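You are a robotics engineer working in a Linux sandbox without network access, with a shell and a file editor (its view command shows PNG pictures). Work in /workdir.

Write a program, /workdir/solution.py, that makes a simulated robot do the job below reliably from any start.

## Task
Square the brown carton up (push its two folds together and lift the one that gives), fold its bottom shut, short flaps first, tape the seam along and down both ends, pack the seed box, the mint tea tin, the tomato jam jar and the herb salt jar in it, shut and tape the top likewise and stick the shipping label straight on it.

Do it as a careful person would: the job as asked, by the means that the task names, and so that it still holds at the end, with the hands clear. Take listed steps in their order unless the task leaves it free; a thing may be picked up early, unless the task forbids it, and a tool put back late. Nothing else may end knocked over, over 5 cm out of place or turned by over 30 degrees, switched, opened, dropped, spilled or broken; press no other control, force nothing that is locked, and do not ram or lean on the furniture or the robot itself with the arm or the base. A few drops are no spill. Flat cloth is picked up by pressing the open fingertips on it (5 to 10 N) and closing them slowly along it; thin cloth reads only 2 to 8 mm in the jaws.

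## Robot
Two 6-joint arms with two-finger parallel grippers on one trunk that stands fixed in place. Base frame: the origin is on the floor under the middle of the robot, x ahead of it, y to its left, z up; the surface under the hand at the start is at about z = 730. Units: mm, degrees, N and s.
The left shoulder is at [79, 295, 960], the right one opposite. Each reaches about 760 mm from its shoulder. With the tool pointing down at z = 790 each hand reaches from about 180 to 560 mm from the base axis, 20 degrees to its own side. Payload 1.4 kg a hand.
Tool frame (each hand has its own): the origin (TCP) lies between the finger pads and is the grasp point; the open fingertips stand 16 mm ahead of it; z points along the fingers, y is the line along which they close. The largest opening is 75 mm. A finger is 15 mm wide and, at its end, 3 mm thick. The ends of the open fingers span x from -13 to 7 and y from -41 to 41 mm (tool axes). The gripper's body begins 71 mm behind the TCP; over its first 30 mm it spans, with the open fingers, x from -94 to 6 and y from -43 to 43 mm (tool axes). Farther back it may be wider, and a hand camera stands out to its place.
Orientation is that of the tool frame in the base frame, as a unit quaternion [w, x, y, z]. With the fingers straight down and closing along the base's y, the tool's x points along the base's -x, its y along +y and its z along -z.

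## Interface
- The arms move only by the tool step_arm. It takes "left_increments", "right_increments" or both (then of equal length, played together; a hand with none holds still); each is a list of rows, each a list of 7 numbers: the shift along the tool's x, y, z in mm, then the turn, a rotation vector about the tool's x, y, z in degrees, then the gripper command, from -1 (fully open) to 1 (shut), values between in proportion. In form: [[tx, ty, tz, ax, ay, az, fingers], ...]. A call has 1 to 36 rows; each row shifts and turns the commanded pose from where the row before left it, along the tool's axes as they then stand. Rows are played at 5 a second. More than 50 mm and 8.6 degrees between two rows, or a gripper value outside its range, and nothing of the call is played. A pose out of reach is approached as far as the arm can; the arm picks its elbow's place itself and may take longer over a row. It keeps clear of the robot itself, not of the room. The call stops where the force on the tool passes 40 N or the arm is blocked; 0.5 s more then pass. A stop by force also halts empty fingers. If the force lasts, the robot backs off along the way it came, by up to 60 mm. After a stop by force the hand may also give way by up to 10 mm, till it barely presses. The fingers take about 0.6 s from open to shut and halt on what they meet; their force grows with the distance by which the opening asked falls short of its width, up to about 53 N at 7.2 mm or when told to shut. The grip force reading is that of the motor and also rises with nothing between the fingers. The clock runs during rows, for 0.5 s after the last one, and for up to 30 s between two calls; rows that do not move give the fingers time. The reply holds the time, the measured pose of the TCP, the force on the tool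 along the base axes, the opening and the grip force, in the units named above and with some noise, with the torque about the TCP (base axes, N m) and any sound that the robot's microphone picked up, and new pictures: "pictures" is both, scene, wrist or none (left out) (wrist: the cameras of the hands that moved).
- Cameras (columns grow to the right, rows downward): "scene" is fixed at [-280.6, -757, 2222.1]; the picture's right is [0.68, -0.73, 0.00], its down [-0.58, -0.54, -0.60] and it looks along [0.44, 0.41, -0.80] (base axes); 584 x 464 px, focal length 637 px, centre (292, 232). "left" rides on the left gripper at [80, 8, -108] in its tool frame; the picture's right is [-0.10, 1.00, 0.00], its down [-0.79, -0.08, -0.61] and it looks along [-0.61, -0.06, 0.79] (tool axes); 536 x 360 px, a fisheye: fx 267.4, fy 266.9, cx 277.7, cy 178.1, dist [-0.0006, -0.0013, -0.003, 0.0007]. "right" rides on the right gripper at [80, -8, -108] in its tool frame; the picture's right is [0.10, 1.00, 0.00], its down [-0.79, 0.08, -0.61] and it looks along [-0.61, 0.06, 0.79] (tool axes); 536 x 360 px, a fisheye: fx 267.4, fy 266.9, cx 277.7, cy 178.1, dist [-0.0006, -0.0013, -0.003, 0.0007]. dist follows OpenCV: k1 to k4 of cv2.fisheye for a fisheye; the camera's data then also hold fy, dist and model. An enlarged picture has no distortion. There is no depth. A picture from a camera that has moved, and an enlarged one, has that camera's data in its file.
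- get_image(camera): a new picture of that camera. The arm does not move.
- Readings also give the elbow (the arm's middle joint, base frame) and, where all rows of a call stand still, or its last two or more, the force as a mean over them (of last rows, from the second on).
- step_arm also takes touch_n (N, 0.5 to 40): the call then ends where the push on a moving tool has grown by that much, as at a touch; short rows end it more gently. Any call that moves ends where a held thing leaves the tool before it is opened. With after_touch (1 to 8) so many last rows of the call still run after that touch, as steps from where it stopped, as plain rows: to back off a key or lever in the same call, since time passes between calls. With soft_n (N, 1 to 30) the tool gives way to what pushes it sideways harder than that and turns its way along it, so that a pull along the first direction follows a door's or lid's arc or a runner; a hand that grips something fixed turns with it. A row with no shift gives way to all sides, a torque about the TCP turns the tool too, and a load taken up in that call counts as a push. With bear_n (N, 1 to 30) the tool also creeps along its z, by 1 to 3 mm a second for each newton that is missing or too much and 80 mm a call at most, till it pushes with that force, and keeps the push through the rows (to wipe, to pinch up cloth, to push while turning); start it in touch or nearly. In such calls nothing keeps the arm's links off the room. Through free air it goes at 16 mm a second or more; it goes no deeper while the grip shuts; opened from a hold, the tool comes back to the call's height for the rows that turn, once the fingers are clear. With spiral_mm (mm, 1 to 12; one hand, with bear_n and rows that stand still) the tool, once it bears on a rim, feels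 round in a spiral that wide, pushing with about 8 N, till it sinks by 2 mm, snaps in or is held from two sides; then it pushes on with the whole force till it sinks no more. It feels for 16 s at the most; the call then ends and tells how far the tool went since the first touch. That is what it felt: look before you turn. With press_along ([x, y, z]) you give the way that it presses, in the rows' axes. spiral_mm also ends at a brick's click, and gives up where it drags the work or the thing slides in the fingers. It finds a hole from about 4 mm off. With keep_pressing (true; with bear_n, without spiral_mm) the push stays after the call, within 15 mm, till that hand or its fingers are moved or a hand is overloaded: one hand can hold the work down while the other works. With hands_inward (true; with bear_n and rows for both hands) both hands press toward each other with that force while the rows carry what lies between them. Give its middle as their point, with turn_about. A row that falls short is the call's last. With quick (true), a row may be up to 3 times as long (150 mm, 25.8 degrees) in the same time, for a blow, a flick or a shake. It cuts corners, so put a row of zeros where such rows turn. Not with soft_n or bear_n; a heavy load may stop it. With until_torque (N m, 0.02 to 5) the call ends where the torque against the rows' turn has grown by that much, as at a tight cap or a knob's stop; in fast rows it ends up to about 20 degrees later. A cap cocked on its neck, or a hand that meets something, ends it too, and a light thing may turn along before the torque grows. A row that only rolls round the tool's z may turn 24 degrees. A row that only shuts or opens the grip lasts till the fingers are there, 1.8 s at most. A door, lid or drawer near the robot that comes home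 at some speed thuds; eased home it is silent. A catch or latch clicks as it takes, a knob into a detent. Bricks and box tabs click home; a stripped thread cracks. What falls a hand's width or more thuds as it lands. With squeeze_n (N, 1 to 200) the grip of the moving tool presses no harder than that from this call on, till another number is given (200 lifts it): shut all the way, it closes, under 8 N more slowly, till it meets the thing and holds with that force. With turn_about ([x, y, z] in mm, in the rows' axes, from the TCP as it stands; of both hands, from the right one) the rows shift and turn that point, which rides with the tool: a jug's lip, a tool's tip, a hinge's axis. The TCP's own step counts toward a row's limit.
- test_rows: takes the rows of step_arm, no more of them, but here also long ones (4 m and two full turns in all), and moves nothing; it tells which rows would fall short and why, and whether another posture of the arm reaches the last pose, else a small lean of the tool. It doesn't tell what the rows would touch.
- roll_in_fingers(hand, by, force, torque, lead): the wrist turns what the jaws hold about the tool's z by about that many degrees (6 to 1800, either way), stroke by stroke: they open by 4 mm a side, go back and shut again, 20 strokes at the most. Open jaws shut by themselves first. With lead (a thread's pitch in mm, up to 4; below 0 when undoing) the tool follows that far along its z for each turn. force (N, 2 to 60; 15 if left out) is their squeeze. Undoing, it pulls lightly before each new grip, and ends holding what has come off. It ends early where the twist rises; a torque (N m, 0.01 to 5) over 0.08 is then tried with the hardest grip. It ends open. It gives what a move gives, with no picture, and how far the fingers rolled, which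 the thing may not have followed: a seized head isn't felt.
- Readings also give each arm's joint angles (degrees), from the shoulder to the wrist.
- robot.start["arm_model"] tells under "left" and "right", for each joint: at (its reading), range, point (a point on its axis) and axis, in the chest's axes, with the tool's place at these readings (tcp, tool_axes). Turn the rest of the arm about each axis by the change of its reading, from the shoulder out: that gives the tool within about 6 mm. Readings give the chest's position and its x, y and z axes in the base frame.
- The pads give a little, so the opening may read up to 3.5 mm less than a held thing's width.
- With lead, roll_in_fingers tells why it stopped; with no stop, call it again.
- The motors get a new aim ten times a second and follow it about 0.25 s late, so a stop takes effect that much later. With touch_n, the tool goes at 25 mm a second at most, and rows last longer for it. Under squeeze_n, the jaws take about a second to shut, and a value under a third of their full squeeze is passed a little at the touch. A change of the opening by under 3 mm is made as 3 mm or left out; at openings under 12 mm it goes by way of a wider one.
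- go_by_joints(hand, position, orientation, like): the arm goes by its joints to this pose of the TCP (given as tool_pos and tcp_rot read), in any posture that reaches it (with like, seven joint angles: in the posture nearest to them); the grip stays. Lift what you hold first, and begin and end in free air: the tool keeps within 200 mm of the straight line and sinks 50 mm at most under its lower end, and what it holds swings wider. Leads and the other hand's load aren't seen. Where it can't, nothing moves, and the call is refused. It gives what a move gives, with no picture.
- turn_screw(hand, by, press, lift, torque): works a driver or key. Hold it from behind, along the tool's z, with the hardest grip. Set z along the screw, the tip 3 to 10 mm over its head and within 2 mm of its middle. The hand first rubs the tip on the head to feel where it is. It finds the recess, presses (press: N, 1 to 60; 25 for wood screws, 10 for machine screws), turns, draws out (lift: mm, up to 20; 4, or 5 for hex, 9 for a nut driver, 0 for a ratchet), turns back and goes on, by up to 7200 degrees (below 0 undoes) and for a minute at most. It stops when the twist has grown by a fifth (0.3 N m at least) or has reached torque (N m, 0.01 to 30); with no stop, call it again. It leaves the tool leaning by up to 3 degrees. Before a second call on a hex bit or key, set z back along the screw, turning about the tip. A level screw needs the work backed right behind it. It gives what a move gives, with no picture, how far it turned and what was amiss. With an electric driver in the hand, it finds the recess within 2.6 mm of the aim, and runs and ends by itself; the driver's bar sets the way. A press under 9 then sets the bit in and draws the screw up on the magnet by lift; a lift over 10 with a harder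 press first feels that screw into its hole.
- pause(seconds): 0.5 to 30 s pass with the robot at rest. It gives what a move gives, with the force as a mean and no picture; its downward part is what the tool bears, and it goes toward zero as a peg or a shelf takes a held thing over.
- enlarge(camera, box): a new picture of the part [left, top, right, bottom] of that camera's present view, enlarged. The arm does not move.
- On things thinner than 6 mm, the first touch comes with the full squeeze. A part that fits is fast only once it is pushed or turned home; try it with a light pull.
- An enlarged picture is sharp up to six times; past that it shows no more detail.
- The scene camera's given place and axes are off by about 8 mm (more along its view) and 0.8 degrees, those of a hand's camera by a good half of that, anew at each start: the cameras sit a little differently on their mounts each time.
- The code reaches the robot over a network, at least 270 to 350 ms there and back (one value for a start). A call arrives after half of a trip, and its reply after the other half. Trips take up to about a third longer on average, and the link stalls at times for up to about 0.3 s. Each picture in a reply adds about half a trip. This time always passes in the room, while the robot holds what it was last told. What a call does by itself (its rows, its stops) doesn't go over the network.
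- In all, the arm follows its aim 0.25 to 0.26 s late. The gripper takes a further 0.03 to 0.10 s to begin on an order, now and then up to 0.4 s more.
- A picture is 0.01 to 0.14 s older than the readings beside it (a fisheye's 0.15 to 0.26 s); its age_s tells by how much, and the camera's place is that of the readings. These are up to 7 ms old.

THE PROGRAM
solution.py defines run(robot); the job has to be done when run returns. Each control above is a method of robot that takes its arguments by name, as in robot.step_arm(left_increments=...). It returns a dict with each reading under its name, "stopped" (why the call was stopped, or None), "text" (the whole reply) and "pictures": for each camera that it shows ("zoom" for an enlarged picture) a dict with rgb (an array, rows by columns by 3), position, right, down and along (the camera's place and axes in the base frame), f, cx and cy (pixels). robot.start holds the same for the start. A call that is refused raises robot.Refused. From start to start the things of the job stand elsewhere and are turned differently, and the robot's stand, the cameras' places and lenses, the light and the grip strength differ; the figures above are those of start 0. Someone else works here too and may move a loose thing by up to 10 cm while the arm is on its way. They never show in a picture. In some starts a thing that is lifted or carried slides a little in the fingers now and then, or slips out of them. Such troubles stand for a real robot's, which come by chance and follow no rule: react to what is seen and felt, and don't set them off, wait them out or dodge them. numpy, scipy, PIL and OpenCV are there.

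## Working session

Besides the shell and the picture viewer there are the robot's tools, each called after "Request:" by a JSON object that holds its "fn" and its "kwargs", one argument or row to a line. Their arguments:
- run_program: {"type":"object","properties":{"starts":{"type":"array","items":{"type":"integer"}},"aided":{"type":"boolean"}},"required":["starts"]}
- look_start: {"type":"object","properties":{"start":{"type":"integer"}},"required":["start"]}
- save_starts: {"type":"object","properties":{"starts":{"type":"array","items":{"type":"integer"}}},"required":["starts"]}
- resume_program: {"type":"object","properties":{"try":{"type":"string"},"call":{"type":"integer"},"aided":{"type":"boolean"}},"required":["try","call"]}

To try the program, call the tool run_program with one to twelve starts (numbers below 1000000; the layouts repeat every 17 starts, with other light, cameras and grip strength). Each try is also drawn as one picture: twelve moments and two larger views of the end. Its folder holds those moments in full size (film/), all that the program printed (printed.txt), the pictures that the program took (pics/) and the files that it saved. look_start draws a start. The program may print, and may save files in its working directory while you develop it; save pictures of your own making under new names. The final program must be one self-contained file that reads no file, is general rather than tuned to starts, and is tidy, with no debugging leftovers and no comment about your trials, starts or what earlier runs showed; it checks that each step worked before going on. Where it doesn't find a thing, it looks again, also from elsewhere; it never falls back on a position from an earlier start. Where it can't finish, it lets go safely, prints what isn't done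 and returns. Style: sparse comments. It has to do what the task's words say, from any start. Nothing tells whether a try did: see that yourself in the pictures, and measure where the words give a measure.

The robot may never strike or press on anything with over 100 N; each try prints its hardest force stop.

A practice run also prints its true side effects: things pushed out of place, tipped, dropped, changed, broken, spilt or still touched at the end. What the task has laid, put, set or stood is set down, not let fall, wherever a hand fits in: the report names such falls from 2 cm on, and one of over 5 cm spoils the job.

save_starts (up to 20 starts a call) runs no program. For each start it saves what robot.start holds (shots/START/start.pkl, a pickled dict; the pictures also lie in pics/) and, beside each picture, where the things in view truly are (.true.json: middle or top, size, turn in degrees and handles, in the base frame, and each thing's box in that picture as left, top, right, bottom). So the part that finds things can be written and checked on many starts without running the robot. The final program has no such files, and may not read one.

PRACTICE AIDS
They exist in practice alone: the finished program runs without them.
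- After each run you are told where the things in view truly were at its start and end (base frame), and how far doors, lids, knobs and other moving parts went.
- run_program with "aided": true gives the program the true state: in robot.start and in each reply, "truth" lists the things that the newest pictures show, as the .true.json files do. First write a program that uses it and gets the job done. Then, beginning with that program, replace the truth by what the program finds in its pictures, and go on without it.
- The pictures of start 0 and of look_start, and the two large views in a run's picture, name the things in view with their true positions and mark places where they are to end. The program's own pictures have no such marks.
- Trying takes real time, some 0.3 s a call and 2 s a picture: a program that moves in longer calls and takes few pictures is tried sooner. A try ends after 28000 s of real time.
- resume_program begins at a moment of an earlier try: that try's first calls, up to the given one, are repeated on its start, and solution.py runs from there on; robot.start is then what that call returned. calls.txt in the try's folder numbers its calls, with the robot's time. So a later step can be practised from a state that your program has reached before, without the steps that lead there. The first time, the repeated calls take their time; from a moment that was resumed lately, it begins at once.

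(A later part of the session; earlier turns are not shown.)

```bash
cd /workdir; cat src/d_shapes.py src/e_look.py
```

```text
# ---------------------------------------------------------------- the things

CARD, FLAP = 3.5, 80.0
WIDE, LONG, HIGH = 80.0, 115.0, 50.5  # half of the carton's inner sizes
OPEN, BEGUN, HALF, TENT, SHUT = (0, 0, -3, 0), (0, 58, -3, 58), (0, 87, 50, 87), (47, 87, 50, 87), (90, 90, 90, 90)


def carton(square=90, upper=(0, 0, 0, 0), lower=(0, 0, 0, 0)):
    """The carton about its middle, open along z. Its flaps (front, left, back, right) are folded in by the angles."""
    across, parts = WIDE * vec(sin(square), -cos(square), 0), []
    sides = ((-across, 180), (LONG * Y, square), (across, 0), (-LONG * Y, 180 + square))
    for k, (middle, facing) in enumerate(sides):
        S, half, height = pose(middle, rot(Z, facing)), (LONG, WIDE)[k % 2], HIGH - CARD * (k % 2)
        parts.append(block((0, CARD), (-half, half), (-height, height), 'card', S))
        for s, angle in ((1, upper[k]), (-1, lower[k])):
            parts.append(block((0, CARD), (3 - half, half - 3), (0, s * FLAP), 'card', S @ pose(s * height * Z, rot(Y, -s * angle))))
    return parts


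def lying(square, far_flaps=0):
    """The carton on a long wall, about the middle of that wall, open towards the robot."""
    return placed(carton(square, lower=[far_flaps] * 4), pose((0, -WIDE * cos(square), CARD + WIDE * sin(square)), rot(Y, -90)))


# How the carton stands, named by the height of its upper creases.
LYING, ON_WALL, ON_FLAPS, ON_BOTTOM = 0, 2 * WIDE, 2 * HIGH + FLAP, 2 * HIGH + CARD


def carton_at(stance, v):
    """The carton at (x, y, yaw, square and, if it stands on end, the upper flaps' angles)."""
    if stance in (LYING, ON_WALL):
        return placed(lying(v[3], 90 * (stance == ON_WALL)), frame(*v[:3]))
    return placed(carton(v[3], v[4:], [90 * (stance == ON_BOTTOM)] * 4), frame(*v[:3], TABLE + stance - HIGH))


def at(parts):
    """The shape of parts that stand on the table at (x, y, yaw)."""
    return lambda v: placed(parts, frame(*v[:3]))


def jar(radius, height, colour):
    return [cylinder(radius - 1, (0, height - 12), colour), cylinder(radius, (height - 12, height), 'gold')]


def resting(parts, R):
    """The parts turned by R and set on the table about their middle."""
    corners = corners_of(parts) @ R.T
    low, high = corners.min(0), corners.max(0)
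    return placed(parts, pose(-vec(*(low + high)[:2] / 2, low[2]), R))


FLAT = lying(2)
SEED, TIN, JAM, SALT = 'seed box', 'mint tea tin', 'tomato jam jar', 'herb salt jar'
ITEMS = {
    SEED: [block((-24, 24), (-37.5, 37.5), (0, 30), 'yellow')],
    SALT: jar(23, 58, 'green'),
    JAM: jar(26, 62, 'red'),
    TIN: [block((-26, 26), (-26, 26), (0, 52), 'blue'), block((-27, 27), (-27, 27), (52, 64), 'blue')],
}
FALLEN = {SEED: [rot(Y, 90), rot(X, 90)], TIN: [rot(X, 90)], SALT: [rot(X, 90), rot(X, 180)], JAM: [rot(X, 90), rot(X, 180)]}

# The tape gun on its side, x from the handle to the roller.
GUN = [block((-153, -34), (-28, -6), (11, 45), 'red'), cylinder(53, (5, 53), 'tape', (35, 9)), cylinder(12, (4, 54), 'dark', (141.5, -49))]
GUN_BALLS = np.vstack([beads((-140, -17, 28), (-30, -17, 28), 18), beads((75, -35, 29), (135, -42, 29), 24),
                       [(35 + 28 * cos(a), 9 + 28 * sin(a), 29, 27) for a in range(0, 360, 45)]])
ROLLER = vec(141.5, -49, 29)
FALLEN['gun'] = [rot(X, 180), rot(X, -90) @ rot(Z, -21), rot(X, 90) @ rot(Z, 6.4)]

# The label on its feeder, x pointing away from the edge that stands free.
LABEL = [block((-57, 57), (-38, 38), (74.7, 75), 'white')]
FEEDER = [block((-26, 83), (-58, 58), (0, 74), 'dark')]


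def beyond(edge):
    """The instruction card that leans at the back of the table, and the room behind the table."""
    return [block((0, 200), (-470, 60), (0, 310), T=pose((edge + 420, 0, TABLE), rot(Y, 28))), block((edge + 560, 1500), (-1000, 1000), (TABLE, 1500))]


# ---------------------------------------------------------------- looking

# A thing's shape as it rests, its place (x, y, yaw) and how sure that is.
Seen = namedtuple('Seen', 'parts place score')
NOTHING = Seen(None, None, 0)


def around(place, radius, step=12):
    offsets = np.arange(-radius, radius + 1, step)
    return grid(place[0] + offsets, place[1] + offsets)


def facing(views, parts):
    return [v for v in views if v.sees(corners_of(parts)).any()]


def examine(parts, place, views, slack=(20, 20, 25)):
    """Fit a loose thing near the place."""
    views = facing(views, at(parts)(place))
    if not views:
        return NOTHING
    found = fit(at(parts), place, views, slack, (18, 8, 4), 6)
    colours = filled(parts, views, vec(*found.values[:2], TABLE)[None], found.values[2])[0]
    return Seen(parts, found.values, np.sqrt(found.quality * colours) * min(found.points / 25, 1))


def find_label(views, spots):
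    best = NOTHING
    top = [block((-20, 55), (-36, 36), (74, 75), 'white')] + [block(*sides, (74, 75), 'dark') for sides in (((-20, 80), (42, 54)), ((-20, 80), (-54, -42)), ((62, 80), (-50, 50)))]
    for place in likely_places(top, views, spots, range(-90, 91, 15), 5, 15):
        found = fit(at(LABEL), place, facing(views, at(LABEL)(place)) or views, (15, 15, 12), (18, 8, 3), 6, 'dark')
        best = max(best, Seen(LABEL + FEEDER, found.values, found.quality * min(found.points / 40, 1)), key=lambda s: s.score)
    return best


class Looking(Motion):
    def __init__(self, robot):
        super().__init__(robot)
        self.dice, self.known, self.blank = np.random.default_rng(0), {}, {}
        self.correction, self.edge = pose(), 130
        pictures = robot.start['pictures']
        for h, arm in self.arms.items():
            arm.mount = arm.camera = inv(arm.read) @ View(pictures[h]).T
            self.blank[h] = View(pictures[h], arm, arm.balls_now())
        self.scene = View(pictures['scene'])

    def view(self, camera, picture=None):
        picture = picture or self.robot.get_image(camera=camera)['pictures'][camera]
        return View(picture, self.arms.get(camera), np.vstack([arm.balls_now() for arm in self.arms.values()]), self.correction if camera == 'scene' else pose())

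    def overview(self, points):
        """The scene camera's view of the points, enlarged."""
        size = vec(*self.scene.rgb.shape[1::-1])
        pixels = self.scene.project(points).clip(0, size)
        half = size * np.clip((np.ptp(pixels, axis=0) / size).max() / 2 + 0.05, 0.12, 0.5)
        middle = ((pixels.min(0) + pixels.max(0)) / 2).clip(half, size - half)
        if half[0] > 0.42 * size[0]:
            return self.view('scene')
        return self.view('scene', self.robot.enlarge(camera='scene', box=np.r_[middle - half, middle + half].astype(int).tolist())['pictures']['zoom'])

    def glance(self, points, hands=SIDE):
        """Pictures of the points from where the cameras are now."""
        views = [self.overview(points)]
        for h in hands:
            blank = self.blank[h]
            blank.T = self.arms[h].now() @ self.arms[h].camera
            if blank.sees(points).mean() > 0.2:
                views.append(self.view(h))
        return views

    def park(self, *hands, clear_of=None):
        """Take the hands back, if possible out of the scene camera's sight of the given points."""
        for h in hands:
            arm = self.arms[h]
            here = arm.solve(arm.cmd)[0]

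            def cost(q):
                if clear_of is None:
                    return abs(q[0] + 12) if abs(here - q).max() > 3 else -1
                balls, rays = arm.balls(q), unit(clear_of - self.scene.T[:3, 3])
                miss = np.linalg.norm(np.cross(balls[:, None, :3] - self.scene.T[:3, 3], rays), axis=2) - balls[:, 3:]
                return (miss.min(0) < 15).mean() + abs(q[0] + 12) / 700

            q = min((vec(turn, -12, 100, 75, 90, 0) for turn in (-12, -35, -60, -85, -110)), key=cost)
            if abs(here - q).max() > 3:
                self.travel(h, arm.true(q), hold=2 * (clear_of is not None))

    def viewpoints(self, hand, points, distance):
        """Free postures from which the hand's camera sees some of the points, and which it sees."""
        arm, blank, middle = self.arms[hand], self.blank[hand], points.mean(0)
        parts, other = self.obstacles(), self.arms[OTHER[hand]].balls_now()
        bearing = np.degrees(np.arctan2(*(middle - arm.base[:3, 3])[1::-1]))
        found = []
        for _ in range(1500):
            turn, tilt, roll, u, v, away = self.dice.uniform((-75, -15, -115, -0.5, -0.5, distance[0]), (75, 65, 115, 0.5, 0.1, distance[1]))
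            T = pose(R=pointing(bearing + turn, tilt, roll))
            ray = (T @ arm.mount)[:3, :3] @ unit((u, v, 1))
            T = shifted(T, middle - ray * away - (T @ arm.mount)[:3, 3])
            q, margin = arm.joints_for(T)
            if ray[2] < -0.5 and margin > 6 and self.room(hand, q, parts, other) > 35:
                blank.T = T @ arm.mount
                sees = blank.sees(points) > 0.9
                for part in parts:
                    sees &= (part.distance(points) < 0) | ~part.blocks(blank.T[:3, 3], points)
                found.append((q, sees))
                if len(found) == 120:
                    break
        return found

    def look(self, hand, points, count=1, distance=(240, 380), variety=0.15):
        """Pictures of the points from several sides."""
        arm, options = self.arms[hand], self.viewpoints(hand, points, distance)
        here, chosen, wanted = arm.solve(arm.cmd)[0], [], np.ones(len(points))

        def worth(option):
            q, sees = option
            new = min([np.linalg.norm(q - c) for c in chosen], default=0)
            return (sees * wanted).sum() / wanted.sum() + variety * new / 100 - 0.1 * np.linalg.norm(q - here) / 100 * (not chosen)

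        for _ in range(min(count, len(options))):
            q, sees = max(options, key=worth)
            options = [o for o in options if o[0] is not q]
            chosen.append(q)
            wanted *= np.where(sees, 0.6, 1)
        views = []
        while chosen:
            here = chosen.pop(int(np.argmin([abs(q - here).max() for q in chosen])))
            self.travel(hand, arm.true(here), hold=2)
            views.append(self.view(hand))
        return views

    def note(self, name, seen):
        self.known[name], self.things[name] = seen, at(seen.parts)(seen.place)
        return frame(*seen.place)

    def vacant(self, spots, name, room=10):
        """Those of the spots that lie on the table and are not taken by another thing."""
        free = spots[:, 0] > self.edge
        for part in self.obstacles(name, 'beyond'):
            free &= part.distance(spots + 8 * Z) > room
        return spots[free]

    def search(self, name, views, spots, fallen=False):
        spots = self.vacant(spots, name)
        if name == 'label':
            return find_label(views, spots)
        upright = GUN if name == 'gun' else ITEMS[name]
        shapes = [(upright, {'gun': range(0, 360, 15), SEED: range(0, 180, 20), TIN: range(0, 90, 22)}.get(name, [0]))]
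        shapes += [(resting(upright, R), range(0, 360, 18)) for R in FALLEN[name] if fallen]
        found = [examine(parts, place, views) for parts, yaws in shapes for place in likely_places(parts, views, spots, yaws, 4)]
        return max(found, key=lambda seen: seen.score, default=NOTHING)

    def whole_table(self):
        return grid(np.arange(self.edge + 15, self.edge + 480, 14), np.arange(-760, 480, 14))

    def seek(self, name, views=(), fallen=False):
        """Find a thing anywhere on the table, with more pictures if need be."""
        views, strips = list(views), [('left', 330), ('left', 60), ('right', -200), ('right', -520)]
        expected = self.known[name].place[1] if name in self.known else -520 if name == 'gun' else 200
        strips = sorted(strips, key=lambda s: abs(s[1] - expected))
        best = self.search(name, views, self.whole_table(), fallen) if views else NOTHING
        for hand, y in strips:
            if best.score > 0.42:
                break
            self.park(OTHER[hand])
            views += self.look(hand, grid(self.edge + np.arange(40, 440, 60), y + np.arange(-150, 151, 60)), 2, (280, 420))
            best = self.search(name, views, self.whole_table(), fallen)
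        if best.score < 0.3:
            raise Trouble(f'the {name} is nowhere to be seen')
        return self.note(name, best)

    def survey(self):
        """Find the flat carton, calibrate the arms and the scene camera on it and find what stands around it."""
        first = [self.view(c, p) for c, p in self.robot.start['pictures'].items()]
        spots = grid(range(200, 620, 15), range(-360, 100, 15))
        for _ in range(3):
            guess = likely_places(FLAT, first, spots, range(-48, 49, 8))[0]
            self.things = {'all': [block((130, 1200), (-900, 900), (TABLE, 825)), block((guess[0] + 230, 1200), (-900, 200), (TABLE, 1100))]}
            rim = apply(frame(*guess), [p for p in grid(np.linspace(-130, 130, 5), np.linspace(-275, 115, 7), [15]) if max(abs(p[0]) / 130, abs(p[1] + 80) / 195) == 1])
            views = []
            for hand, ys, count in (('right', -np.arange(300, 560, 50), 1), ('left', np.arange(130, 500, 50), 2)):
                self.park(OTHER[hand], clear_of=rim)
                views += self.look(hand, rim, 6, (250, 400), 0.5)
                views += self.look(hand, grid(guess[0] + np.arange(-150, 220, 50), guess[1] + ys), count, (280, 420))
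            self.park('left', clear_of=rim)
            first = [self.view('scene')]
            flat = calibrate([self.left, self.right], views, at(FLAT), likely_places(FLAT, views, spots, range(-48, 49, 8))[0])
            if flat.quality > 0.55:
                return self.take_stock(flat.values, views, first[0])
        raise Trouble('the flat carton is nowhere to be seen')

    def take_stock(self, place, views, scene):
        self.things = {}
        C = self.note('carton', Seen(FLAT, place, 1))
        xs = np.arange(100, 450, 5)
        strip = grid(xs, range(-500, 300, 20))
        bare = np.where(np.min([p.distance(strip) for p in self.things['carton']], 0) > 25, share(views, 'plain', strip), np.nan)
        bare = np.ma.masked_invalid(bare.reshape(len(xs), -1)).mean(1).filled(0.45)
        self.edge = max(xs[np.cumsum(0.45 - bare).argmax()] + 3, 130)
        self.things['beyond'] = beyond(self.edge)
        spots = grid(self.edge + np.arange(48, 340, 16), np.arange(-100, 400, 16))
        ring = 48 * np.array([(cos(a), sin(a), 0) for a in range(0, 360, 45)])
        self.ground = spots[(np.nan_to_num(share(views, 'plain', spots[:, None] + ring)).min(1) > 0.45) | (spots[:, 1] < 220)]
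        for name in ('gun', 'label', *ITEMS):
            self.seek(name, views)
        parts = [p for name in ('carton', 'gun', *ITEMS) for p in self.things[name]]
        moved = lambda v: C @ pose(v[:3], spin(v[3:])) @ inv(C)
        error = fit(lambda v: placed(parts, moved(v)), np.zeros(6), [scene], (15, 15, 12, 0.8, 0.8, 2), (45, 20, 10, 5), 6)
        self.correction = inv(moved(error.values))
        self.scene.T = self.correction @ self.scene.T
        return error
```

```bash
cd /workdir; cat src/c_vision.py; cat dev/wrap.py; cat dev/rep.py
```

```text
# ---------------------------------------------------------------- pictures

# Hue (degrees), saturation and brightness, once the table is made white.
COLOURS = {
    'plain': ((-180, 180), (0, 0.24), (0.33, 9)),
    'card': ((14, 44), (0.27, 1), (0.1, 9)),
    'yellow': ((36, 70), (0.3, 1), (0.2, 9)),
    'gold': ((32, 70), (0.25, 1), (0.12, 9)),
    'red': ((-25, 14), (0.4, 1), (0.1, 9)),
    'green': ((58, 150), (0.25, 1), (0.1, 9)),
    'blue': ((-170, -110), (0.3, 1), (0.08, 9)),
    'tape': ((14, 42), (0.6, 1), (0.15, 9)),
    'dark': ((-180, 180), (0, 0.6), (0, 0.48)),
    'white': ((-180, 180), (0, 0.24), (0.62, 9)),
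}


class View:
    """One picture with its camera; a hand's camera follows the calibration of its arm."""

    def __init__(self, picture, arm=None, robot_balls=(), correction=pose()):
        self.T = correction @ pose(picture['position'], axes(np.asarray(picture['along']), np.asarray(picture['right'])))
        self.f, self.centre = vec(picture['f'], picture.get('fy', picture['f'])), vec(picture['cx'], picture['cy']) - 0.5
        self.lens = np.r_[picture['dist'][::-1], 1] if picture.get('model') == 'fisheye' else None
        self.arm, self.rgb = arm, np.asarray(picture['rgb'])
        if arm:
            self.q = arm.solve(self.T @ inv(arm.mount))[0]
            self.sag = arm.sag(self.q)
            self.follow()
        self.seen = self.unhidden(robot_balls)
        self.balance()

    def follow(self):
        self.T = self.arm.true(self.q, self.sag) @ self.arm.camera

    def project(self, points):
        q = apply(inv(self.T), points)
        if self.lens is None:
            return q[..., :2] / np.maximum(q[..., 2:], 1e-3) * self.f + self.centre
        r = np.maximum(np.linalg.norm(q[..., :2], axis=-1, keepdims=True), 1e-9)
        angle = np.minimum(np.arctan2(r, q[..., 2:]), 1.6)
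        return q[..., :2] / r * angle * np.polyval(self.lens, angle ** 2) * self.f + self.centre

    def on_level(self, pixels, z):
        m = (pixels - self.centre) / self.f
        r = angle = np.maximum(np.linalg.norm(m, axis=-1, keepdims=True), 1e-9)
        if self.lens is None:
            angle = np.arctan(r)
        else:
            for _ in range(3):
                angle = r / np.polyval(self.lens, angle ** 2)
        ray = np.concatenate([m / r * np.sin(angle), np.cos(angle)], -1) @ self.T[:3, :3].T
        return self.T[:3, 3] + ray * (z - self.T[2, 3]) / np.minimum(ray[..., 2:], -1e-3)

    def unhidden(self, balls):
        height, width = self.rgb.shape[:2]
        seen = np.full((height, width), 255, np.uint8)
        if self.lens is not None:
            v, u = np.mgrid[:height, :width]
            seen[(np.hypot(u - self.centre[0], v - self.centre[1]) > self.f[0] * 0.98)] = 0
        for ball in balls:
            away = np.linalg.norm(ball[:3] - self.T[:3, 3])
            if away > 2 * ball[3] and (ball[:3] - self.T[:3, 3]) @ self.T[:3, 2] > 0.1 * away:
                radius = self.f[0] * np.arcsin(ball[3] / away) * 1.15 + 3
                cv2.circle(seen, self.project(ball[:3]).astype(int).tolist(), int(radius), 0, -1)
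        if self.lens is None:
            for part in BODY:
                corners = part.corners()
                corners[:, 2] = corners[:, 2].clip(800, self.T[2, 3] - 300)
                cv2.fillConvexPoly(seen, cv2.convexHull(self.project(corners).clip(-2e4, 2e4).astype(np.int32)), 0)
        return seen

    def balance(self):
        v, u = np.mgrid[:self.rgb.shape[0]:4, :self.rgb.shape[1]:4]
        spot, colour = self.on_level(np.stack([u, v], -1), TABLE), self.rgb[::4, ::4]
        table = (abs(spot[..., 0] - 550) < 350) & (abs(spot[..., 1] + 150) < 550) & (self.seen[::4, ::4] > 0)
        colour = colour[table] if table.sum() > 200 else colour.reshape(-1, 3)
        least = colour.min(1)
        white = np.median(colour[least >= 0.85 * np.percentile(least, 97)], 0)
        image = cv2.GaussianBlur(self.rgb.astype(np.float32), (0, 0), 0.6) / np.maximum(white, 1).astype(np.float32)
        hsv = cv2.cvtColor(image, cv2.COLOR_RGB2HSV)
        hsv[..., 0] = wrap(hsv[..., 0])
        self.image = cv2.convertScaleAbs(image, alpha=200)
        self.maps = {name: cv2.inRange(hsv, *map(tuple, np.transpose(limits).astype(float))) & self.seen for name, limits in COLOURS.items()}

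    def map(self, colours):
        """Where the picture has one of the named colours."""
        return reduce(np.maximum, (self.maps[name] for name in colours.split()))

    @staticmethod
    def sample(image, pixels):
        flat = pixels.reshape(-1, 2).astype(np.float32)
        padded = np.resize(flat, (len(flat) // 1000 + 1, 1000, 2))
        values = cv2.remap(image, padded, None, cv2.INTER_LINEAR).reshape(-1, *image.shape[2:])
        return values[:len(flat)].reshape(*pixels.shape[:-1], *image.shape[2:]) / np.float32(255)

    def sees(self, points, image=None):
        values = self.sample(self.seen if image is None else image, self.project(points))
        if self.arm is None:
            return values
        eye = self.T[:3, 3]
        ray = points - eye
        past_body = eye[0] + ray[..., 0] * ((eye[2] - 880) / np.maximum(-ray[..., 2], 1)).clip(0, 1) > 158
        return values * past_body * (np.linalg.norm(ray, axis=-1) < 620)

    def shows(self, colour, points):
        return self.sees(points, self.map(colour)), self.sees(points)


def share(views, colour, points):
    """For each point, the share of the views that see it in which it has the colour; nan if none does."""
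    hits, seen = np.sum([v.shows(colour, points) for v in views], 0)
    return np.where(seen > 0.5, hits / np.maximum(seen, 0.5), np.nan)


def contour(parts, view, step):
    """Points on the outline of the parts as the view sees it: part index, point in that part, outward direction."""
    eye, found = view.T[:3, 3], []
    for index, part in enumerate(parts):
        normals, offsets = part.planes
        facing, n = normals @ eye > offsets, len(part.outline)
        low, high = (np.c_[part.outline, np.full(n, z)] for z in (part.z0, part.z1))
        local_eye, middle = apply(inv(part.T), eye), (low + high).mean(0) / 2
        for i in range(n):
            j = (i + 1) % n
            for a, b, neighbour in ((low[i], low[j], n), (high[i], high[j], n + 1), (low[j], high[j], j)):
                length = np.linalg.norm(b - a)
                if facing[i] != facing[neighbour] and length > 4:
                    out = unit(np.cross(b - a, a - local_eye))
                    out = part.T[:3, :3] @ out * np.sign(out @ (a - middle))
                    count = int(length / step) + 1
                    found += [(index, *(a + (b - a) * (k + 0.5) / count), *out) for k in range(count)]
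    found = np.array(found).reshape(-1, 7)
    index, local, out = found[:, 0].astype(int), found[:, 1:4], found[:, 4:]
    points = points_on(parts, index, local)
    beside = points + out * np.linalg.norm(points - eye, axis=1, keepdims=True) * 3 / view.f[0]
    keep = view.sees(beside) * view.sees(2 * points - beside) > 0.9
    for part, ray in itertools.product(parts, (beside - eye, points + 0.2 * out - eye)):
        keep &= ~part.blocks(eye, eye + 4 * ray)
    return index[keep], local[keep], out[keep]


def points_on(parts, index, local):
    T = np.array([p.T for p in parts])[index]
    return np.einsum('nij,nj->ni', T[:, :3, :3], local) + T[:, :3, 3]


class Edges:
    """Where a view shows the outline of the parts, sought up to so many mm to either side."""

    def __init__(self, parts, view, reach, step, around='plain'):
        self.view = view
        index, local, out = contour(parts, view, step)
        points = points_on(parts, index, local)
        pixels = view.project(points)
        along = view.project(points + np.cross(out, unit(points - view.T[:3, 3]))) - pixels
        normal = unit(along[:, ::-1] * (-1, 1))
        scale = ((view.project(points + out) - pixels) * normal).sum(1)
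        normal, scale = normal * np.sign(scale)[:, None], abs(scale)
        limit = np.maximum(reach * scale, 3)
        s = np.arange(-int(limit.max(initial=3)) - 4, int(limit.max(initial=3)) + 4.1, 0.5)
        line = pixels[:, None] + s[:, None] * normal[:, None]
        inside, colours = np.zeros(line.shape[:2]), np.array([parts[i].colour for i in index])
        for colour in set(colours):
            inside[colours == colour] = view.sample(view.map(colour), line[colours == colour])
        outside = view.sample(view.map(around), line)
        window = lambda a, shifts: sum(a[:, 8 + k:len(s) - 8 + k] for k in shifts) / len(shifts)
        score = window(inside, range(-6, -1)) * window(outside, range(2, 7)) * (abs(s[8:-8]) <= limit[:, None])
        good = score.max(1, initial=0) > 0.6
        at = s[8:-8][(np.where(score > 0.6, score - 0.3 * abs(s[8:-8]) / limit[:, None], -9)).argmax(1)]
        for _ in range(2):
            across = view.sample(view.image, pixels[:, None] + (at[:, None] + np.arange(-3.5, 3.6, 0.5))[..., None] * normal[:, None])
            inner, outer = across[:, :3].mean(1, keepdims=True), across[:, -3:].mean(1, keepdims=True)
            mix = ((across[:, 3:-3] - outer) * (inner - outer)).sum(2) / np.maximum(((inner - outer) ** 2).sum(2), 1e-4)
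            at = at + mix.clip(0, 1).sum(1) * 0.5 - 2.25
        beyond = len(s) // 2 + 5
        self.tried = (good | (inside[:, beyond] + outside[:, beyond] > 0.5)).sum()
        self.index, self.local, self.normal, self.scale = index[good], local[good], normal[good], scale[good]
        self.pixels = (pixels + at[:, None] * normal)[good]

    def errors(self, parts):
        return ((self.view.project(points_on(parts, self.index, self.local)) - self.pixels) * self.normal).sum(1)


Fit = namedtuple('Fit', 'values quality points doubt')


def fit(shape, guess, views, slack, reach=(25, 12, 5), step=10, around='plain', start=None):
    """Lay the outline of shape(values) on the views; quality is the share of it that they confirm."""
    guess, slack = np.array(guess, float), np.array(slack, float)
    values = guess if start is None else np.array(start, float)
    for r in reach:
        edges = [Edges(shape(values), v, r, step, around) for v in views]

        def misfit(v):
            parts, k = shape(v), max(r / 4, 1)
            errors = np.concatenate([e.errors(parts) / np.hypot(1, e.scale) for e in edges])
            return np.r_[np.sign(errors) * k * np.sqrt(np.log1p((errors / k) ** 2)), k * (v - guess) / slack]

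        result = least_squares(misfit, values, max_nfev=10, x_scale=slack)
        values = result.x
    close = sum((abs(e.errors(shape(values))) < 1 + 2.5 * e.scale).sum() for e in edges)
    doubt = np.sqrt(np.diag(np.linalg.inv(result.jac.T @ result.jac / 9 + np.diag(slack ** -2))))
    return Fit(values, close / max(sum(e.tried for e in edges), 1), close, doubt)


def filled(parts, views, spots, yaw):
    """How well the views show each part's colour inside it, with the parts set at the spots."""
    shares = []
    for p in parts:
        middle = p.outline.mean(0)
        inner = [middle + k * (c - middle) for c in p.outline[::max(len(p.outline) // 4, 1)] for k in (0.45, 0.8)]
        inner = apply(pose(R=rot(Z, yaw)) @ p.T, np.c_[inner, np.resize(np.linspace(p.z0, p.z1, 5)[1:4], len(inner))])
        shares.append(np.nan_to_num(share(views, p.colour, spots[:, None] + inner), nan=0.3).mean(1))
    return np.mean(np.sqrt(shares), 0) ** 2


def likely_places(parts, views, spots, yaws, count=3, apart=25):
    """Where (x, y, yaw) on the table the views show the parts' colours inside them and bare table around."""
    hull = cv2.convexHull(corners_of(parts)[:, :2].astype(np.float32))[:, 0]
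    ring = [a + t * (b - a) for a, b in zip(hull, np.roll(hull, -1, 0)) for t in np.arange(0, 1, 40 / np.linalg.norm(b - a))]
    ring = np.c_[ring + unit(ring - hull.mean(0)) * 14, np.zeros(len(ring))][::max(len(ring) // 16, 1)]
    found, places = [], []
    for yaw in yaws:
        score = filled(parts, views, spots, yaw)
        top = np.argsort(-score)[:max(len(spots) // 5, 40)]
        bare = np.nan_to_num(share(views, 'plain', spots[top, None] + ring @ rot(Z, yaw).T), nan=0.4).mean(1)
        found += [(s, *spot[:2], yaw) for s, spot in zip(score[top] * (1 + bare), spots[top])]
    for _, *place in sorted(found, reverse=True):
        if all(np.linalg.norm(np.subtract(place, p)) > apart for p in places):
            places.append(vec(*place))
            if len(places) == count:
                break
    return places


# ---------------------------------------------------------------- calibration

PEAKS = np.array([(5.5, -39, 15.2), (5.5, 39, 15.2)])


def fingertips(views):
    """Where a hand's pictures show the peaks of its open fingers."""
    found = [[], []]
    for view, k in itertools.product(views, (0, 1)):
        u, v = view.project(apply(view.T @ inv(view.arm.mount), PEAKS[k])).astype(int)
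        patch = cv2.resize(view.rgb[v - 26:v + 44, u - 26:u + 27].astype(np.float32), None, fx=4, fy=4, interpolation=cv2.INTER_CUBIC).max(2)
        dark = patch < (np.percentile(patch, 6) + np.percentile(patch[:40], 50)) / 2
        blobs = cv2.connectedComponents(dark.astype(np.uint8))[1]
        rows, columns = np.nonzero(blobs == np.bincount(blobs[-1], dark[-1]).argmax())
        if rows.min() > 8:
            found[k].append((vec(columns[rows < rows.min() + 8].mean(), rows.min()) + 0.5) / 4 - 26.5 + (u, v))
    return np.array([np.median(f, 0) if f else (np.nan, np.nan) for f in found])


def calibrate(arms, views, shape, guess):
    """Find the errors of both arms, and the place of a thing of known shape, from the hands' views of it."""
    spread = np.tile(np.repeat((4, 0.5, 1.2, 2.2, 5, 0.35), 3), 2)
    own = [[v for v in views if v.arm is arm] for arm in arms]
    peaks = [fingertips(v) for v in own]

    def use(values):
        for k, arm in enumerate(arms):
            arm.set_errors(values[18 * k:18 * k + 18])
        for view in views:
            view.follow()
        return shape(values[36:])

    def misfit(values):
        parts = use(values)
        tips = [v.project(apply(v.T @ inv(v.arm.camera), PEAKS)) - p for (v, *_), p in zip(own, peaks)]
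        return np.r_[np.concatenate([e.errors(parts) for e in edges]) * 0.4, np.nan_to_num(tips).ravel() * 0.6, values[:36] / spread / 2]

    values = np.r_[np.zeros(36), guess]
    for reach in (45, 25, 12, 6, 4, 3):
        parts = use(values)
        edges = [Edges(parts, view, reach, 10) for view in views]
        values = least_squares(misfit, values, loss='soft_l1', f_scale=max(reach / 25, 0.25), max_nfev=8, x_scale='jac').x
    parts = use(values)
    close = sum((abs(e.errors(parts)) < 2).sum() for e in edges)
    return Fit(values[36:], close / max(sum(e.tried for e in edges), 1), close, None)



# ---- development wrapper
import pickle, time, sys, copy, traceback, io, glob
np.set_printoptions(precision=1, suppress=True, linewidth=200)
DBG = None
def dbg(*a):
    global DBG
    DBG = DBG or open('dbg.txt', 'w')
    print(*a, file=DBG, flush=True)
def I(v): return '(' + ','.join('%.0f' % x for x in np.ravel(v)) + ')'
class Log:
    def __init__(s, robot):
        s.r, s.start, s.Refused, s.L, s.truth, s.clock = robot, robot.start, robot.Refused, [], {}, 0
        s.note(robot.start)
    def note(s, r):
        s.clock = r.get('clock', s.clock)
        for t in r.get('truth', []): s.truth[t['name']] = {**t, 'n': len(s.L)}
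    def __getattr__(s, n):
        def f(**k):
            r = getattr(s.r, n)(**k)
            small = {c: {**p, 'rgb': cv2.imencode('.jpg', np.asarray(p['rgb'], np.uint8), [cv2.IMWRITE_JPEG_QUALITY, 97])[1].tobytes()} for c, p in (r.get('pictures') or {}).items()}
            s.L.append((n, k, {**r, 'pictures': small})); s.note(r); return r
        return f
class Pk(pickle.Pickler):
    def persistent_id(s, o):
        if isinstance(o, Part): return ('Part', o.outline, o.z0, o.z1, o.colour, o.T)
        if isinstance(o, tuple) and hasattr(o, '_fields'): return (type(o).__name__, *o)
class Un(pickle.Unpickler):
    def persistent_load(s, p): return globals()[p[0]](*p[1:])
def state_of(j):
    d = {k: v for k, v in j.__dict__.items() if k not in ('robot', 'arms', 'left', 'right', 'blank', 'scene', 'reply', 'plan', 'measured', 'log') and not callable(v)}
    d['_arms'] = {h: dict(a.__dict__) for h, a in j.arms.items()}; d['_clock'] = j.reply['clock']; d['_scene'] = j.scene.T
    b = io.BytesIO()
    try: Pk(b).dump(d)
    except Exception as e: dbg('no snapshot', e)
    return b.getvalue()
def restore(j, b):
    d = Un(io.BytesIO(b)).load()
    for h, a in d.pop('_arms').items(): j.arms[h].__dict__.update(a)
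    j.scene.T = d.pop('_scene'); j.__dict__.update(d)
    for n, s in j.known.items():
        ref = {'gun': GUN, **ITEMS}.get(n)
        if ref and np.allclose(s.parts[0].T, ref[0].T): j.known[n] = s._replace(parts=ref)
    if hasattr(j, 'grip') and np.allclose(j.grip, GUN_GRIP): j.grip = GUN_GRIP
def carton_truth(T):
    try:
        f, b, l = (T['brown carton' + n] for n in ('', ' back wall', ' left wall'))
        return I((vec(*f['centre']) + b['centre']) / 2) + ' front' + I(f['centre']) + ' yaw%.0f sq%.0f ' % (f['yaw'] + 90, l['now']) + I([t['now'] for n, t in sorted(T.items()) if 'flap' in n])
    except Exception as e: return ''
def instrument(j, g, shots=()):
    def where():
        return '<'.join(f'{f.name}:{f.lineno}' for f in traceback.extract_stack()[::-1] if f.filename.endswith('solution.py') and f.name not in ('play', 'move', 'both', 'where', 'wrapped', 'jaws', 'run', 'develop', '<lambda>', 'after_play', 'steps'))[:60]
    def hook(name, after):
        f = getattr(j, name)
        def wrapped(*a, **k):
            try: r = f(*a, **k)
            except Trouble as t:
                if name == 'play': dbg('!!', t); after_play(None, a, k)
                raise
            after(r, a, k); return r
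        setattr(j, name, wrapped)
    def after_play(r, a, k):
        w = where(); t = j.reply['text']; extra = ' '.join(l[:90] for l in t.splitlines() if 'heard' in l or 'short by' in l)
        dbg(f'  {len(g.L)} t{g.clock:.0f} {w}', *[f'{h[0].upper()}{I(j.tip(h))} f{I(j.force(h))} w{j.width(h):.0f}' for h in a[0]], extra)
        if w.startswith('lay_tape') and 'right' in a[0]:
            dbg('        roller', I(apply(inv(j.crease_frame()), j.tip('right', apply(inv(j.grip), ROLLER))) - CARD * Z))
        if any(w.startswith(s + ':') for s in shots) and 'carton' in j.things:
            j.overview(corners_of(j.things['carton'])); dbg('      pic', len(g.L), carton_truth(g.truth))
    def after_note(r, a, k):
        t = g.truth.get({'gun': 'red tape gun', 'label': 'shipping label', 'carton': 'brown carton'}.get(a[0], a[0]))
        dbg('NOTE', a[0], I(a[1].place), '%.2f' % a[1].score, t and f"true {I(t['centre'])} {t['yaw'] + 90:.0f}")
    hook('play', after_play); hook('note', after_note); hook('anchor', lambda r, a, k: dbg('ANCHOR', a[0], r)); hook('lay_tape', lambda r, a, k: dbg('TAPE', r))
    hook('locate', lambda r, a, k: dbg('BOX', I(r), 'true', carton_truth(g.truth)))
    hook('place_for', lambda r, a, k: dbg('place_for', I(r)) if 'work_room' not in where() else 0)
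    hook('option', lambda r, a, k: dbg('option', a[0].hand, r))
    hook('take_stock', lambda r, a, k: dbg('STOCK edge', j.edge, r))
    hook('transfer', lambda r, a, k: dbg('TRANSFER', r, a[0], a[1].hand, 'ease%.1f' % a[1].ease, a[1].tilt, I(a[1].pick), I(a[1].put)))
    def after_tape(r, a, k):
        if 'ends' in shots:
            for h in SIDE:
                end(h, (-70, 0))
    def end(h, zs):
        j.park(OTHER[h]); j.look(h, apply(j.crease_frame(), grid((-30, 30), [126 * SIDE[h]], zs)), 1, (230, 380)); dbg('      pic', len(g.L), 'end', h)
    hook('stick_label', after_tape)
    global fit, calibrate
    fit0, cal0 = fit, calibrate
    def fit(*a, **k):
        r = fit0(*a, **k)
        if 'locate' in where()[:24]: dbg('    fit', I(r.values), 'q%.2f n%d' % (r.quality, r.points), r.doubt, len(a[2]))
        return r
    def calibrate(*a):
        r = cal0(*a); dbg('CAL', r[:3], *[x.errors for x in a[0]]); return r
def develop(robot, FROM=None, stop=None, shots=(), steps=None, patch=None):
    g = Log(robot); snaps, first, t0 = [], 0, time.time()
    if FROM:
        start0 = pickle.load(open(f'/workdir/runs/{FROM}/start.pkl', 'rb')); real = g.start; g.start = start0; j = Job(g)
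        old = pickle.load(open(f'/workdir/runs/{FROM}/snaps.pkl', 'rb'))
        first, _, _, b = min(old, key=lambda s: abs(s[2] - real['clock'])); restore(j, b); j.take(real)
        if patch: first = patch(j, first)
        for h, a in j.arms.items():
            a.opening = 75 if j.width(h) > 70 else j.width(h); a.cmd = a.read; j.anchor(h)
    else:
        j = Job(g); start0 = robot.start
    pickle.dump(start0, open('start.pkl', 'wb'))
    instrument(j, g, shots)
    try:
        for k, (what, step) in list(enumerate(steps(j) if steps else j.steps()))[first:stop]:
            call = max([i + 1 for i, c in enumerate(g.L) if c[0] == 'step_arm'], default=0)
            snaps.append((k, call, j.reply['clock'], state_of(j))); dbg('=====', k, what, 'call', call)
            print(f'{k}:{g.clock:.0f}', end=' '); pickle.dump(snaps, open('snaps.pkl', 'wb')); pickle.dump((g.start, g.L), open('log.pkl', 'wb'))
            step()
        snaps.append((k + 1, len(g.L), j.reply['clock'], state_of(j))); print('END')
    except Exception:
        dbg(traceback.format_exc()); print(traceback.format_exc()[-420:])
    try:
        j.let_go()
    finally:
        pickle.dump(snaps, open('snaps.pkl', 'wb')); pickle.dump((g.start, g.L), open('log.pkl', 'wb')); print(f't{g.clock:.0f} real {time.time() - t0:.0f} cpu {time.process_time():.0f}')
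def load_log(run):
    start, L = pickle.load(open(f'/workdir/runs/{run}/log.pkl', 'rb'))
    for _, _, r in L:
        for p in (r.get('pictures') or {}).values():
            if isinstance(p['rgb'], bytes): p['rgb'] = cv2.imdecode(np.frombuffer(p['rgb'], np.uint8), 1)
    return L
# offline access to a run: job(run, step) restores a snapshot; at(j, L, n) takes call n
__name__='x'
exec(open('/workdir/dev/off.py').read()); exec(open('/workdir/dev/wrap.py').read())
def job(run,step):
    r=R_(); r.start=pickle.load(open(f'/workdir/runs/{run}/start.pkl','rb')); j=Job(r); L=load_log(run)
    restore(j,[s for s in pickle.load(open(f'/workdir/runs/{run}/snaps.pkl','rb')) if s[0]==step][0][3]); return j,L
def goto(j,L,n):
    for name,k,rep in L[:n]:
        if name=='step_arm':
            j.take(rep)
            for h in SIDE:
                if h+'_increments' in k: j.arms[h].opening=(1-k[h+'_increments'][-1][6])*37.5
def views_at(j,L,*ns):
    V=[]
    for n in ns:
        goto(j,L,n); (c,p),=L[n-1][2]['pictures'].items(); V.append(j.view('scene' if c=='zoom' else c,p))
    return V
```

```bash
cd /workdir; cat dev/dryrun.py; cat dev/pl1.py; cat /tmp/a1.py; nproc; free -g | head -2
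```

```text
# kinematic dry run of the whole job on layouts: python3 dev/dryrun.py 0 1 2
__name__='x'
exec(open('/workdir/dev/pl1.py').read())
import traceback,collections
I=lambda v:'('+','.join('%.0f'%x for x in v)+')' if v is not None else '-'
def where(): return next(f'{f.name}:{f.lineno}' for f in traceback.extract_stack()[::-1] if f.filename=='<string>' and f.name not in ('play','move','both','jaws','<lambda>','approach','travel','rise','<dictcomp>'))
def dry(s,verbose=False):
    global fit,examine,share
    j=setup(s); bad={}; clock=[0]; marks=[]
    fit=lambda shape,g,*a,**k: Fit(np.array(g,float),0.9,100,np.zeros(len(g)))
    examine=lambda parts,place,*a: Seen(parts,place,1)
    share=lambda v,c,p: np.ones(len(p))
    j.view=lambda *a: None; j.glance=lambda *a: []; j.check_grip=lambda *a: None; j.rest=lambda s: None
    j.force=lambda h: vec(0,40,0); j.tape_sounds=lambda: ['rip']*9
    j.survey=lambda: None
    def flag(k,v):
        k=(where(),k); bad[k]=min(bad.get(k,99),v)
    def play(paths,openings=None,**o):
        n=max(map(len,paths.values())); clock[0]+=n/5+0.85
        for i in range(n):
            B={}
            for h,arm in j.arms.items():
                if h in paths:
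                    T=paths[h][min(i,len(paths[h])-1)]
                    if openings and h in openings: arm.opening=openings[h][min(i,len(openings[h])-1)]
                    mm,deg=gap(arm.cmd,T)
                    if mm>49 or deg>8.5: flag(h[0]+'jump',-max(mm,deg))
                    arm.cmd=T
                q,m=arm.solve(arm.cmd); B[h]=arm.balls(q)
                if h in paths:
                    if m<0: flag(h[0]+'reach',m)
                    if i%2 and i<n-1: continue
                    c=clearance(B[h],BODY)
                    if c<0: flag(h[0]+'body',c)
                    for name,parts in j.things.items():
                        if name=='carton':
                            nb=len(B[h])-len(arm.carried)-len(PALM)-2*len(FINGER)
                            c=clearance(np.vstack([B[h][:nb],B[h][nb+2*len(FINGER):nb+2*len(FINGER)+len(PALM)]]),parts[::3])
                        else: c=clearance(B[h],parts)
                        if c<0: flag(h[0]+name[:4],c)
                    c=(B[h][:,2]-B[h][:,3]).min()-TABLE
                    if c<-12: flag(h[0]+'table',c)
            if len(B)==2 and not(i%2 and i<n-1):
                c=spacing(*B.values())
                if c<0: flag('arms',c)
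        for h in paths: j.arms[h].read=j.arms[h].chain(j.arms[h].last_stop)[0] if j.arms[h].last_stop.any() else j.arms[h].cmd
    j.play=play
    for name in ('settle','transfer','slide_flat','shift_gun','draw_near','true_up'):
        def w(*a,f=getattr(j,name),name=name,**k):
            t=clock[0]; r=f(*a,**k)
            if clock[0]>t: marks.append(name[:5]+(I(j.box[:3]) if name=='settle' else a[1].hand[0]+a[0][:2] if name=='transfer' else ''))
            return r
        setattr(j,name,w)
    t=time.time()
    try:
        for k,(what,step) in enumerate(j.steps()):
            step(); marks.append(f'|{k}')
            if k==2: j.box[3]=87
    except Exception: print(traceback.format_exc()[-500:])
    print(s,'clock %.0f cpu %.0f'%(clock[0],time.time()-t),*marks)
    print('   ',*[f'{w}/{k}{v:.0f}' for (w,k),v in bad.items()],flush=True)
for s in map(int,sys.argv[1:]): dry(s)
exec(open('/workdir/dev/off.py').read())
from layouts import truth
EDGE=[220,230,330,180,230,330,330,230,275,280,180,330,280,130,230,240,180]
FL=[(470,-60,10),(439,-191,20),(514,-158,-6),(360,-37,0),(410,-137,0),(510,-87,0),(468,-92,16),(407,-204,13),(460,-137,0),(453,-174,2),(360,-237,0),(510,-87,0),(460,-37,0),(255,-105,29),(336,-209,3),(397,-143,33),(335,-155,-10)]
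GUNS={4:(444,-550,5),2:(596,-534,-11),6:(556,-453,-3),10:(394,-650,5),13:(345,-527,22),15:(505,-469,-4)}
def setup(s):
    r=R_(); r.start=pickle.load(open(f'/workdir/shots/{s}/start.pkl','rb')); j=Job(r); T=truth(s)
    j.edge=EDGE[s]; j.things['beyond']=beyond(j.edge); j.ground=grid(j.edge + np.arange(48, 340, 16), np.arange(-100, min(400,T['wooden tray']['centre'][1]-160) if 'wooden tray' in T else 400, 16))
    j.note('carton',Seen(FLAT,vec(*FL[s]),1)); j.box=np.r_[FL[s],2]
    g=GUNS.get(s,(j.edge+214,FL[s][1]-413+(FL[s][2]>5)*60,5)); j.note('gun',Seen(GUN,vec(*g),1)); j.gun_home=vec(*g)
    t=T['shipping label']; j.note('label',Seen(LABEL+FEEDER,vec(*t['centre'][:2],t['yaw']+90),1))
    for n in ITEMS: t=T[n]; j.note(n,Seen(ITEMS[n],vec(*t['centre'][:2],t['yaw']+90),1))
    return j
TASKS=((SQUARING, 0), (STANDING_UP, ON_FLAPS), (TAPING, ON_FLAPS), (TURNING_OVER, ON_FLAPS), (OPENING_OUT, ON_BOTTOM), (PACKING, ON_BOTTOM), (FOLDING, ON_BOTTOM), (TAPING, ON_BOTTOM))
if __name__=='__main__':
  for s in map(int,sys.argv[1:]):
    j=setup(s); t=time.time(); taken=j.work_room()
    print(s,'e',j.edge,*['%d,%d,%d:%.0f'%(*j.plan[id(k),top],j.suited(k,top,j.plan[id(k),top],j.fixtures(k))) for k,top in TASKS],'| way:',[n[:4] for n in ITEMS if clearance(taken,j.things[n])<10],'t%.0f'%(time.time()-t),flush=True)
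exec(open('/workdir/dev/rep.py').read())
j,L=job('067_start30',6)
goto(j,L,236)
j.box=vec(390,-148,13,91,-1,2,0,0); j.top=ON_BOTTOM
print(j.edge,{n:I(s.place) for n,s in j.known.items()}, j.things.keys())
name=SEED
j.things['carton']=carton(*j.box) if 0 else j.things['carton']
xs, ys, leans = SLOTS[name]
spots = [(*s[:2], j.box[2] + side + turn, lean) for lean in leans for turn in (0, 8, -8) for side in (90, -90) for s in apply(frame(*j.box[:3]), grid(xs, ys))]
plans = j.puts(name, 'right', spots, FLOOR)
print([(round(p.ease,1),p.tilt,p.z) for p in plans])
print(j.with_pick(name,plans))
print(j.hand_over(name,plans[0]))
fs=j.free_spots(name); print(len(fs), fs[:,:2].round())
pl=j.known[name].place
for tilt in (0,10,-10,22,-18,35,-26,45):
  for az in grip_azimuths(j.known[name].parts,pl[2]):
    out=[]
    for T in grips('left',(*pl[:2],az),22,tilt,(0,35,75)):
        q,m=j.left.joints_for(T); b=j.left.balls(q,68)
        out.append((round(m),round(clearance(b,BODY)),round(clearance(b,j.obstacles(name)+[UNDER]))))
    print(tilt,round(az),out)
print('----')
print(j.edge,{n:I(s.place) for n,s in j.known.items()})
print([(round(p.ease,1),p.tilt,p.z) for p in plans]); print(j.hand_over(name,plans[0]))
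offset=grip_azimuths(j.known[name].parts, 0)[0]
for s in sorted(j.free_spots(name), key=lambda s: np.hypot(s[0] - 60, s[1] + 300) + 0.3 * np.hypot(s[0] - 60, s[1] - 300))[:16]:
    print(I(s),[round(j.picks(name,'right',(*s[:2],az-offset),plans[0])[0],1) for az in bearing_of('left', s) + vec(0, 45, -45,90)])
2
               total        used        free      shared  buff/cache   available
Mem:               3           0           3           0           0           3
```

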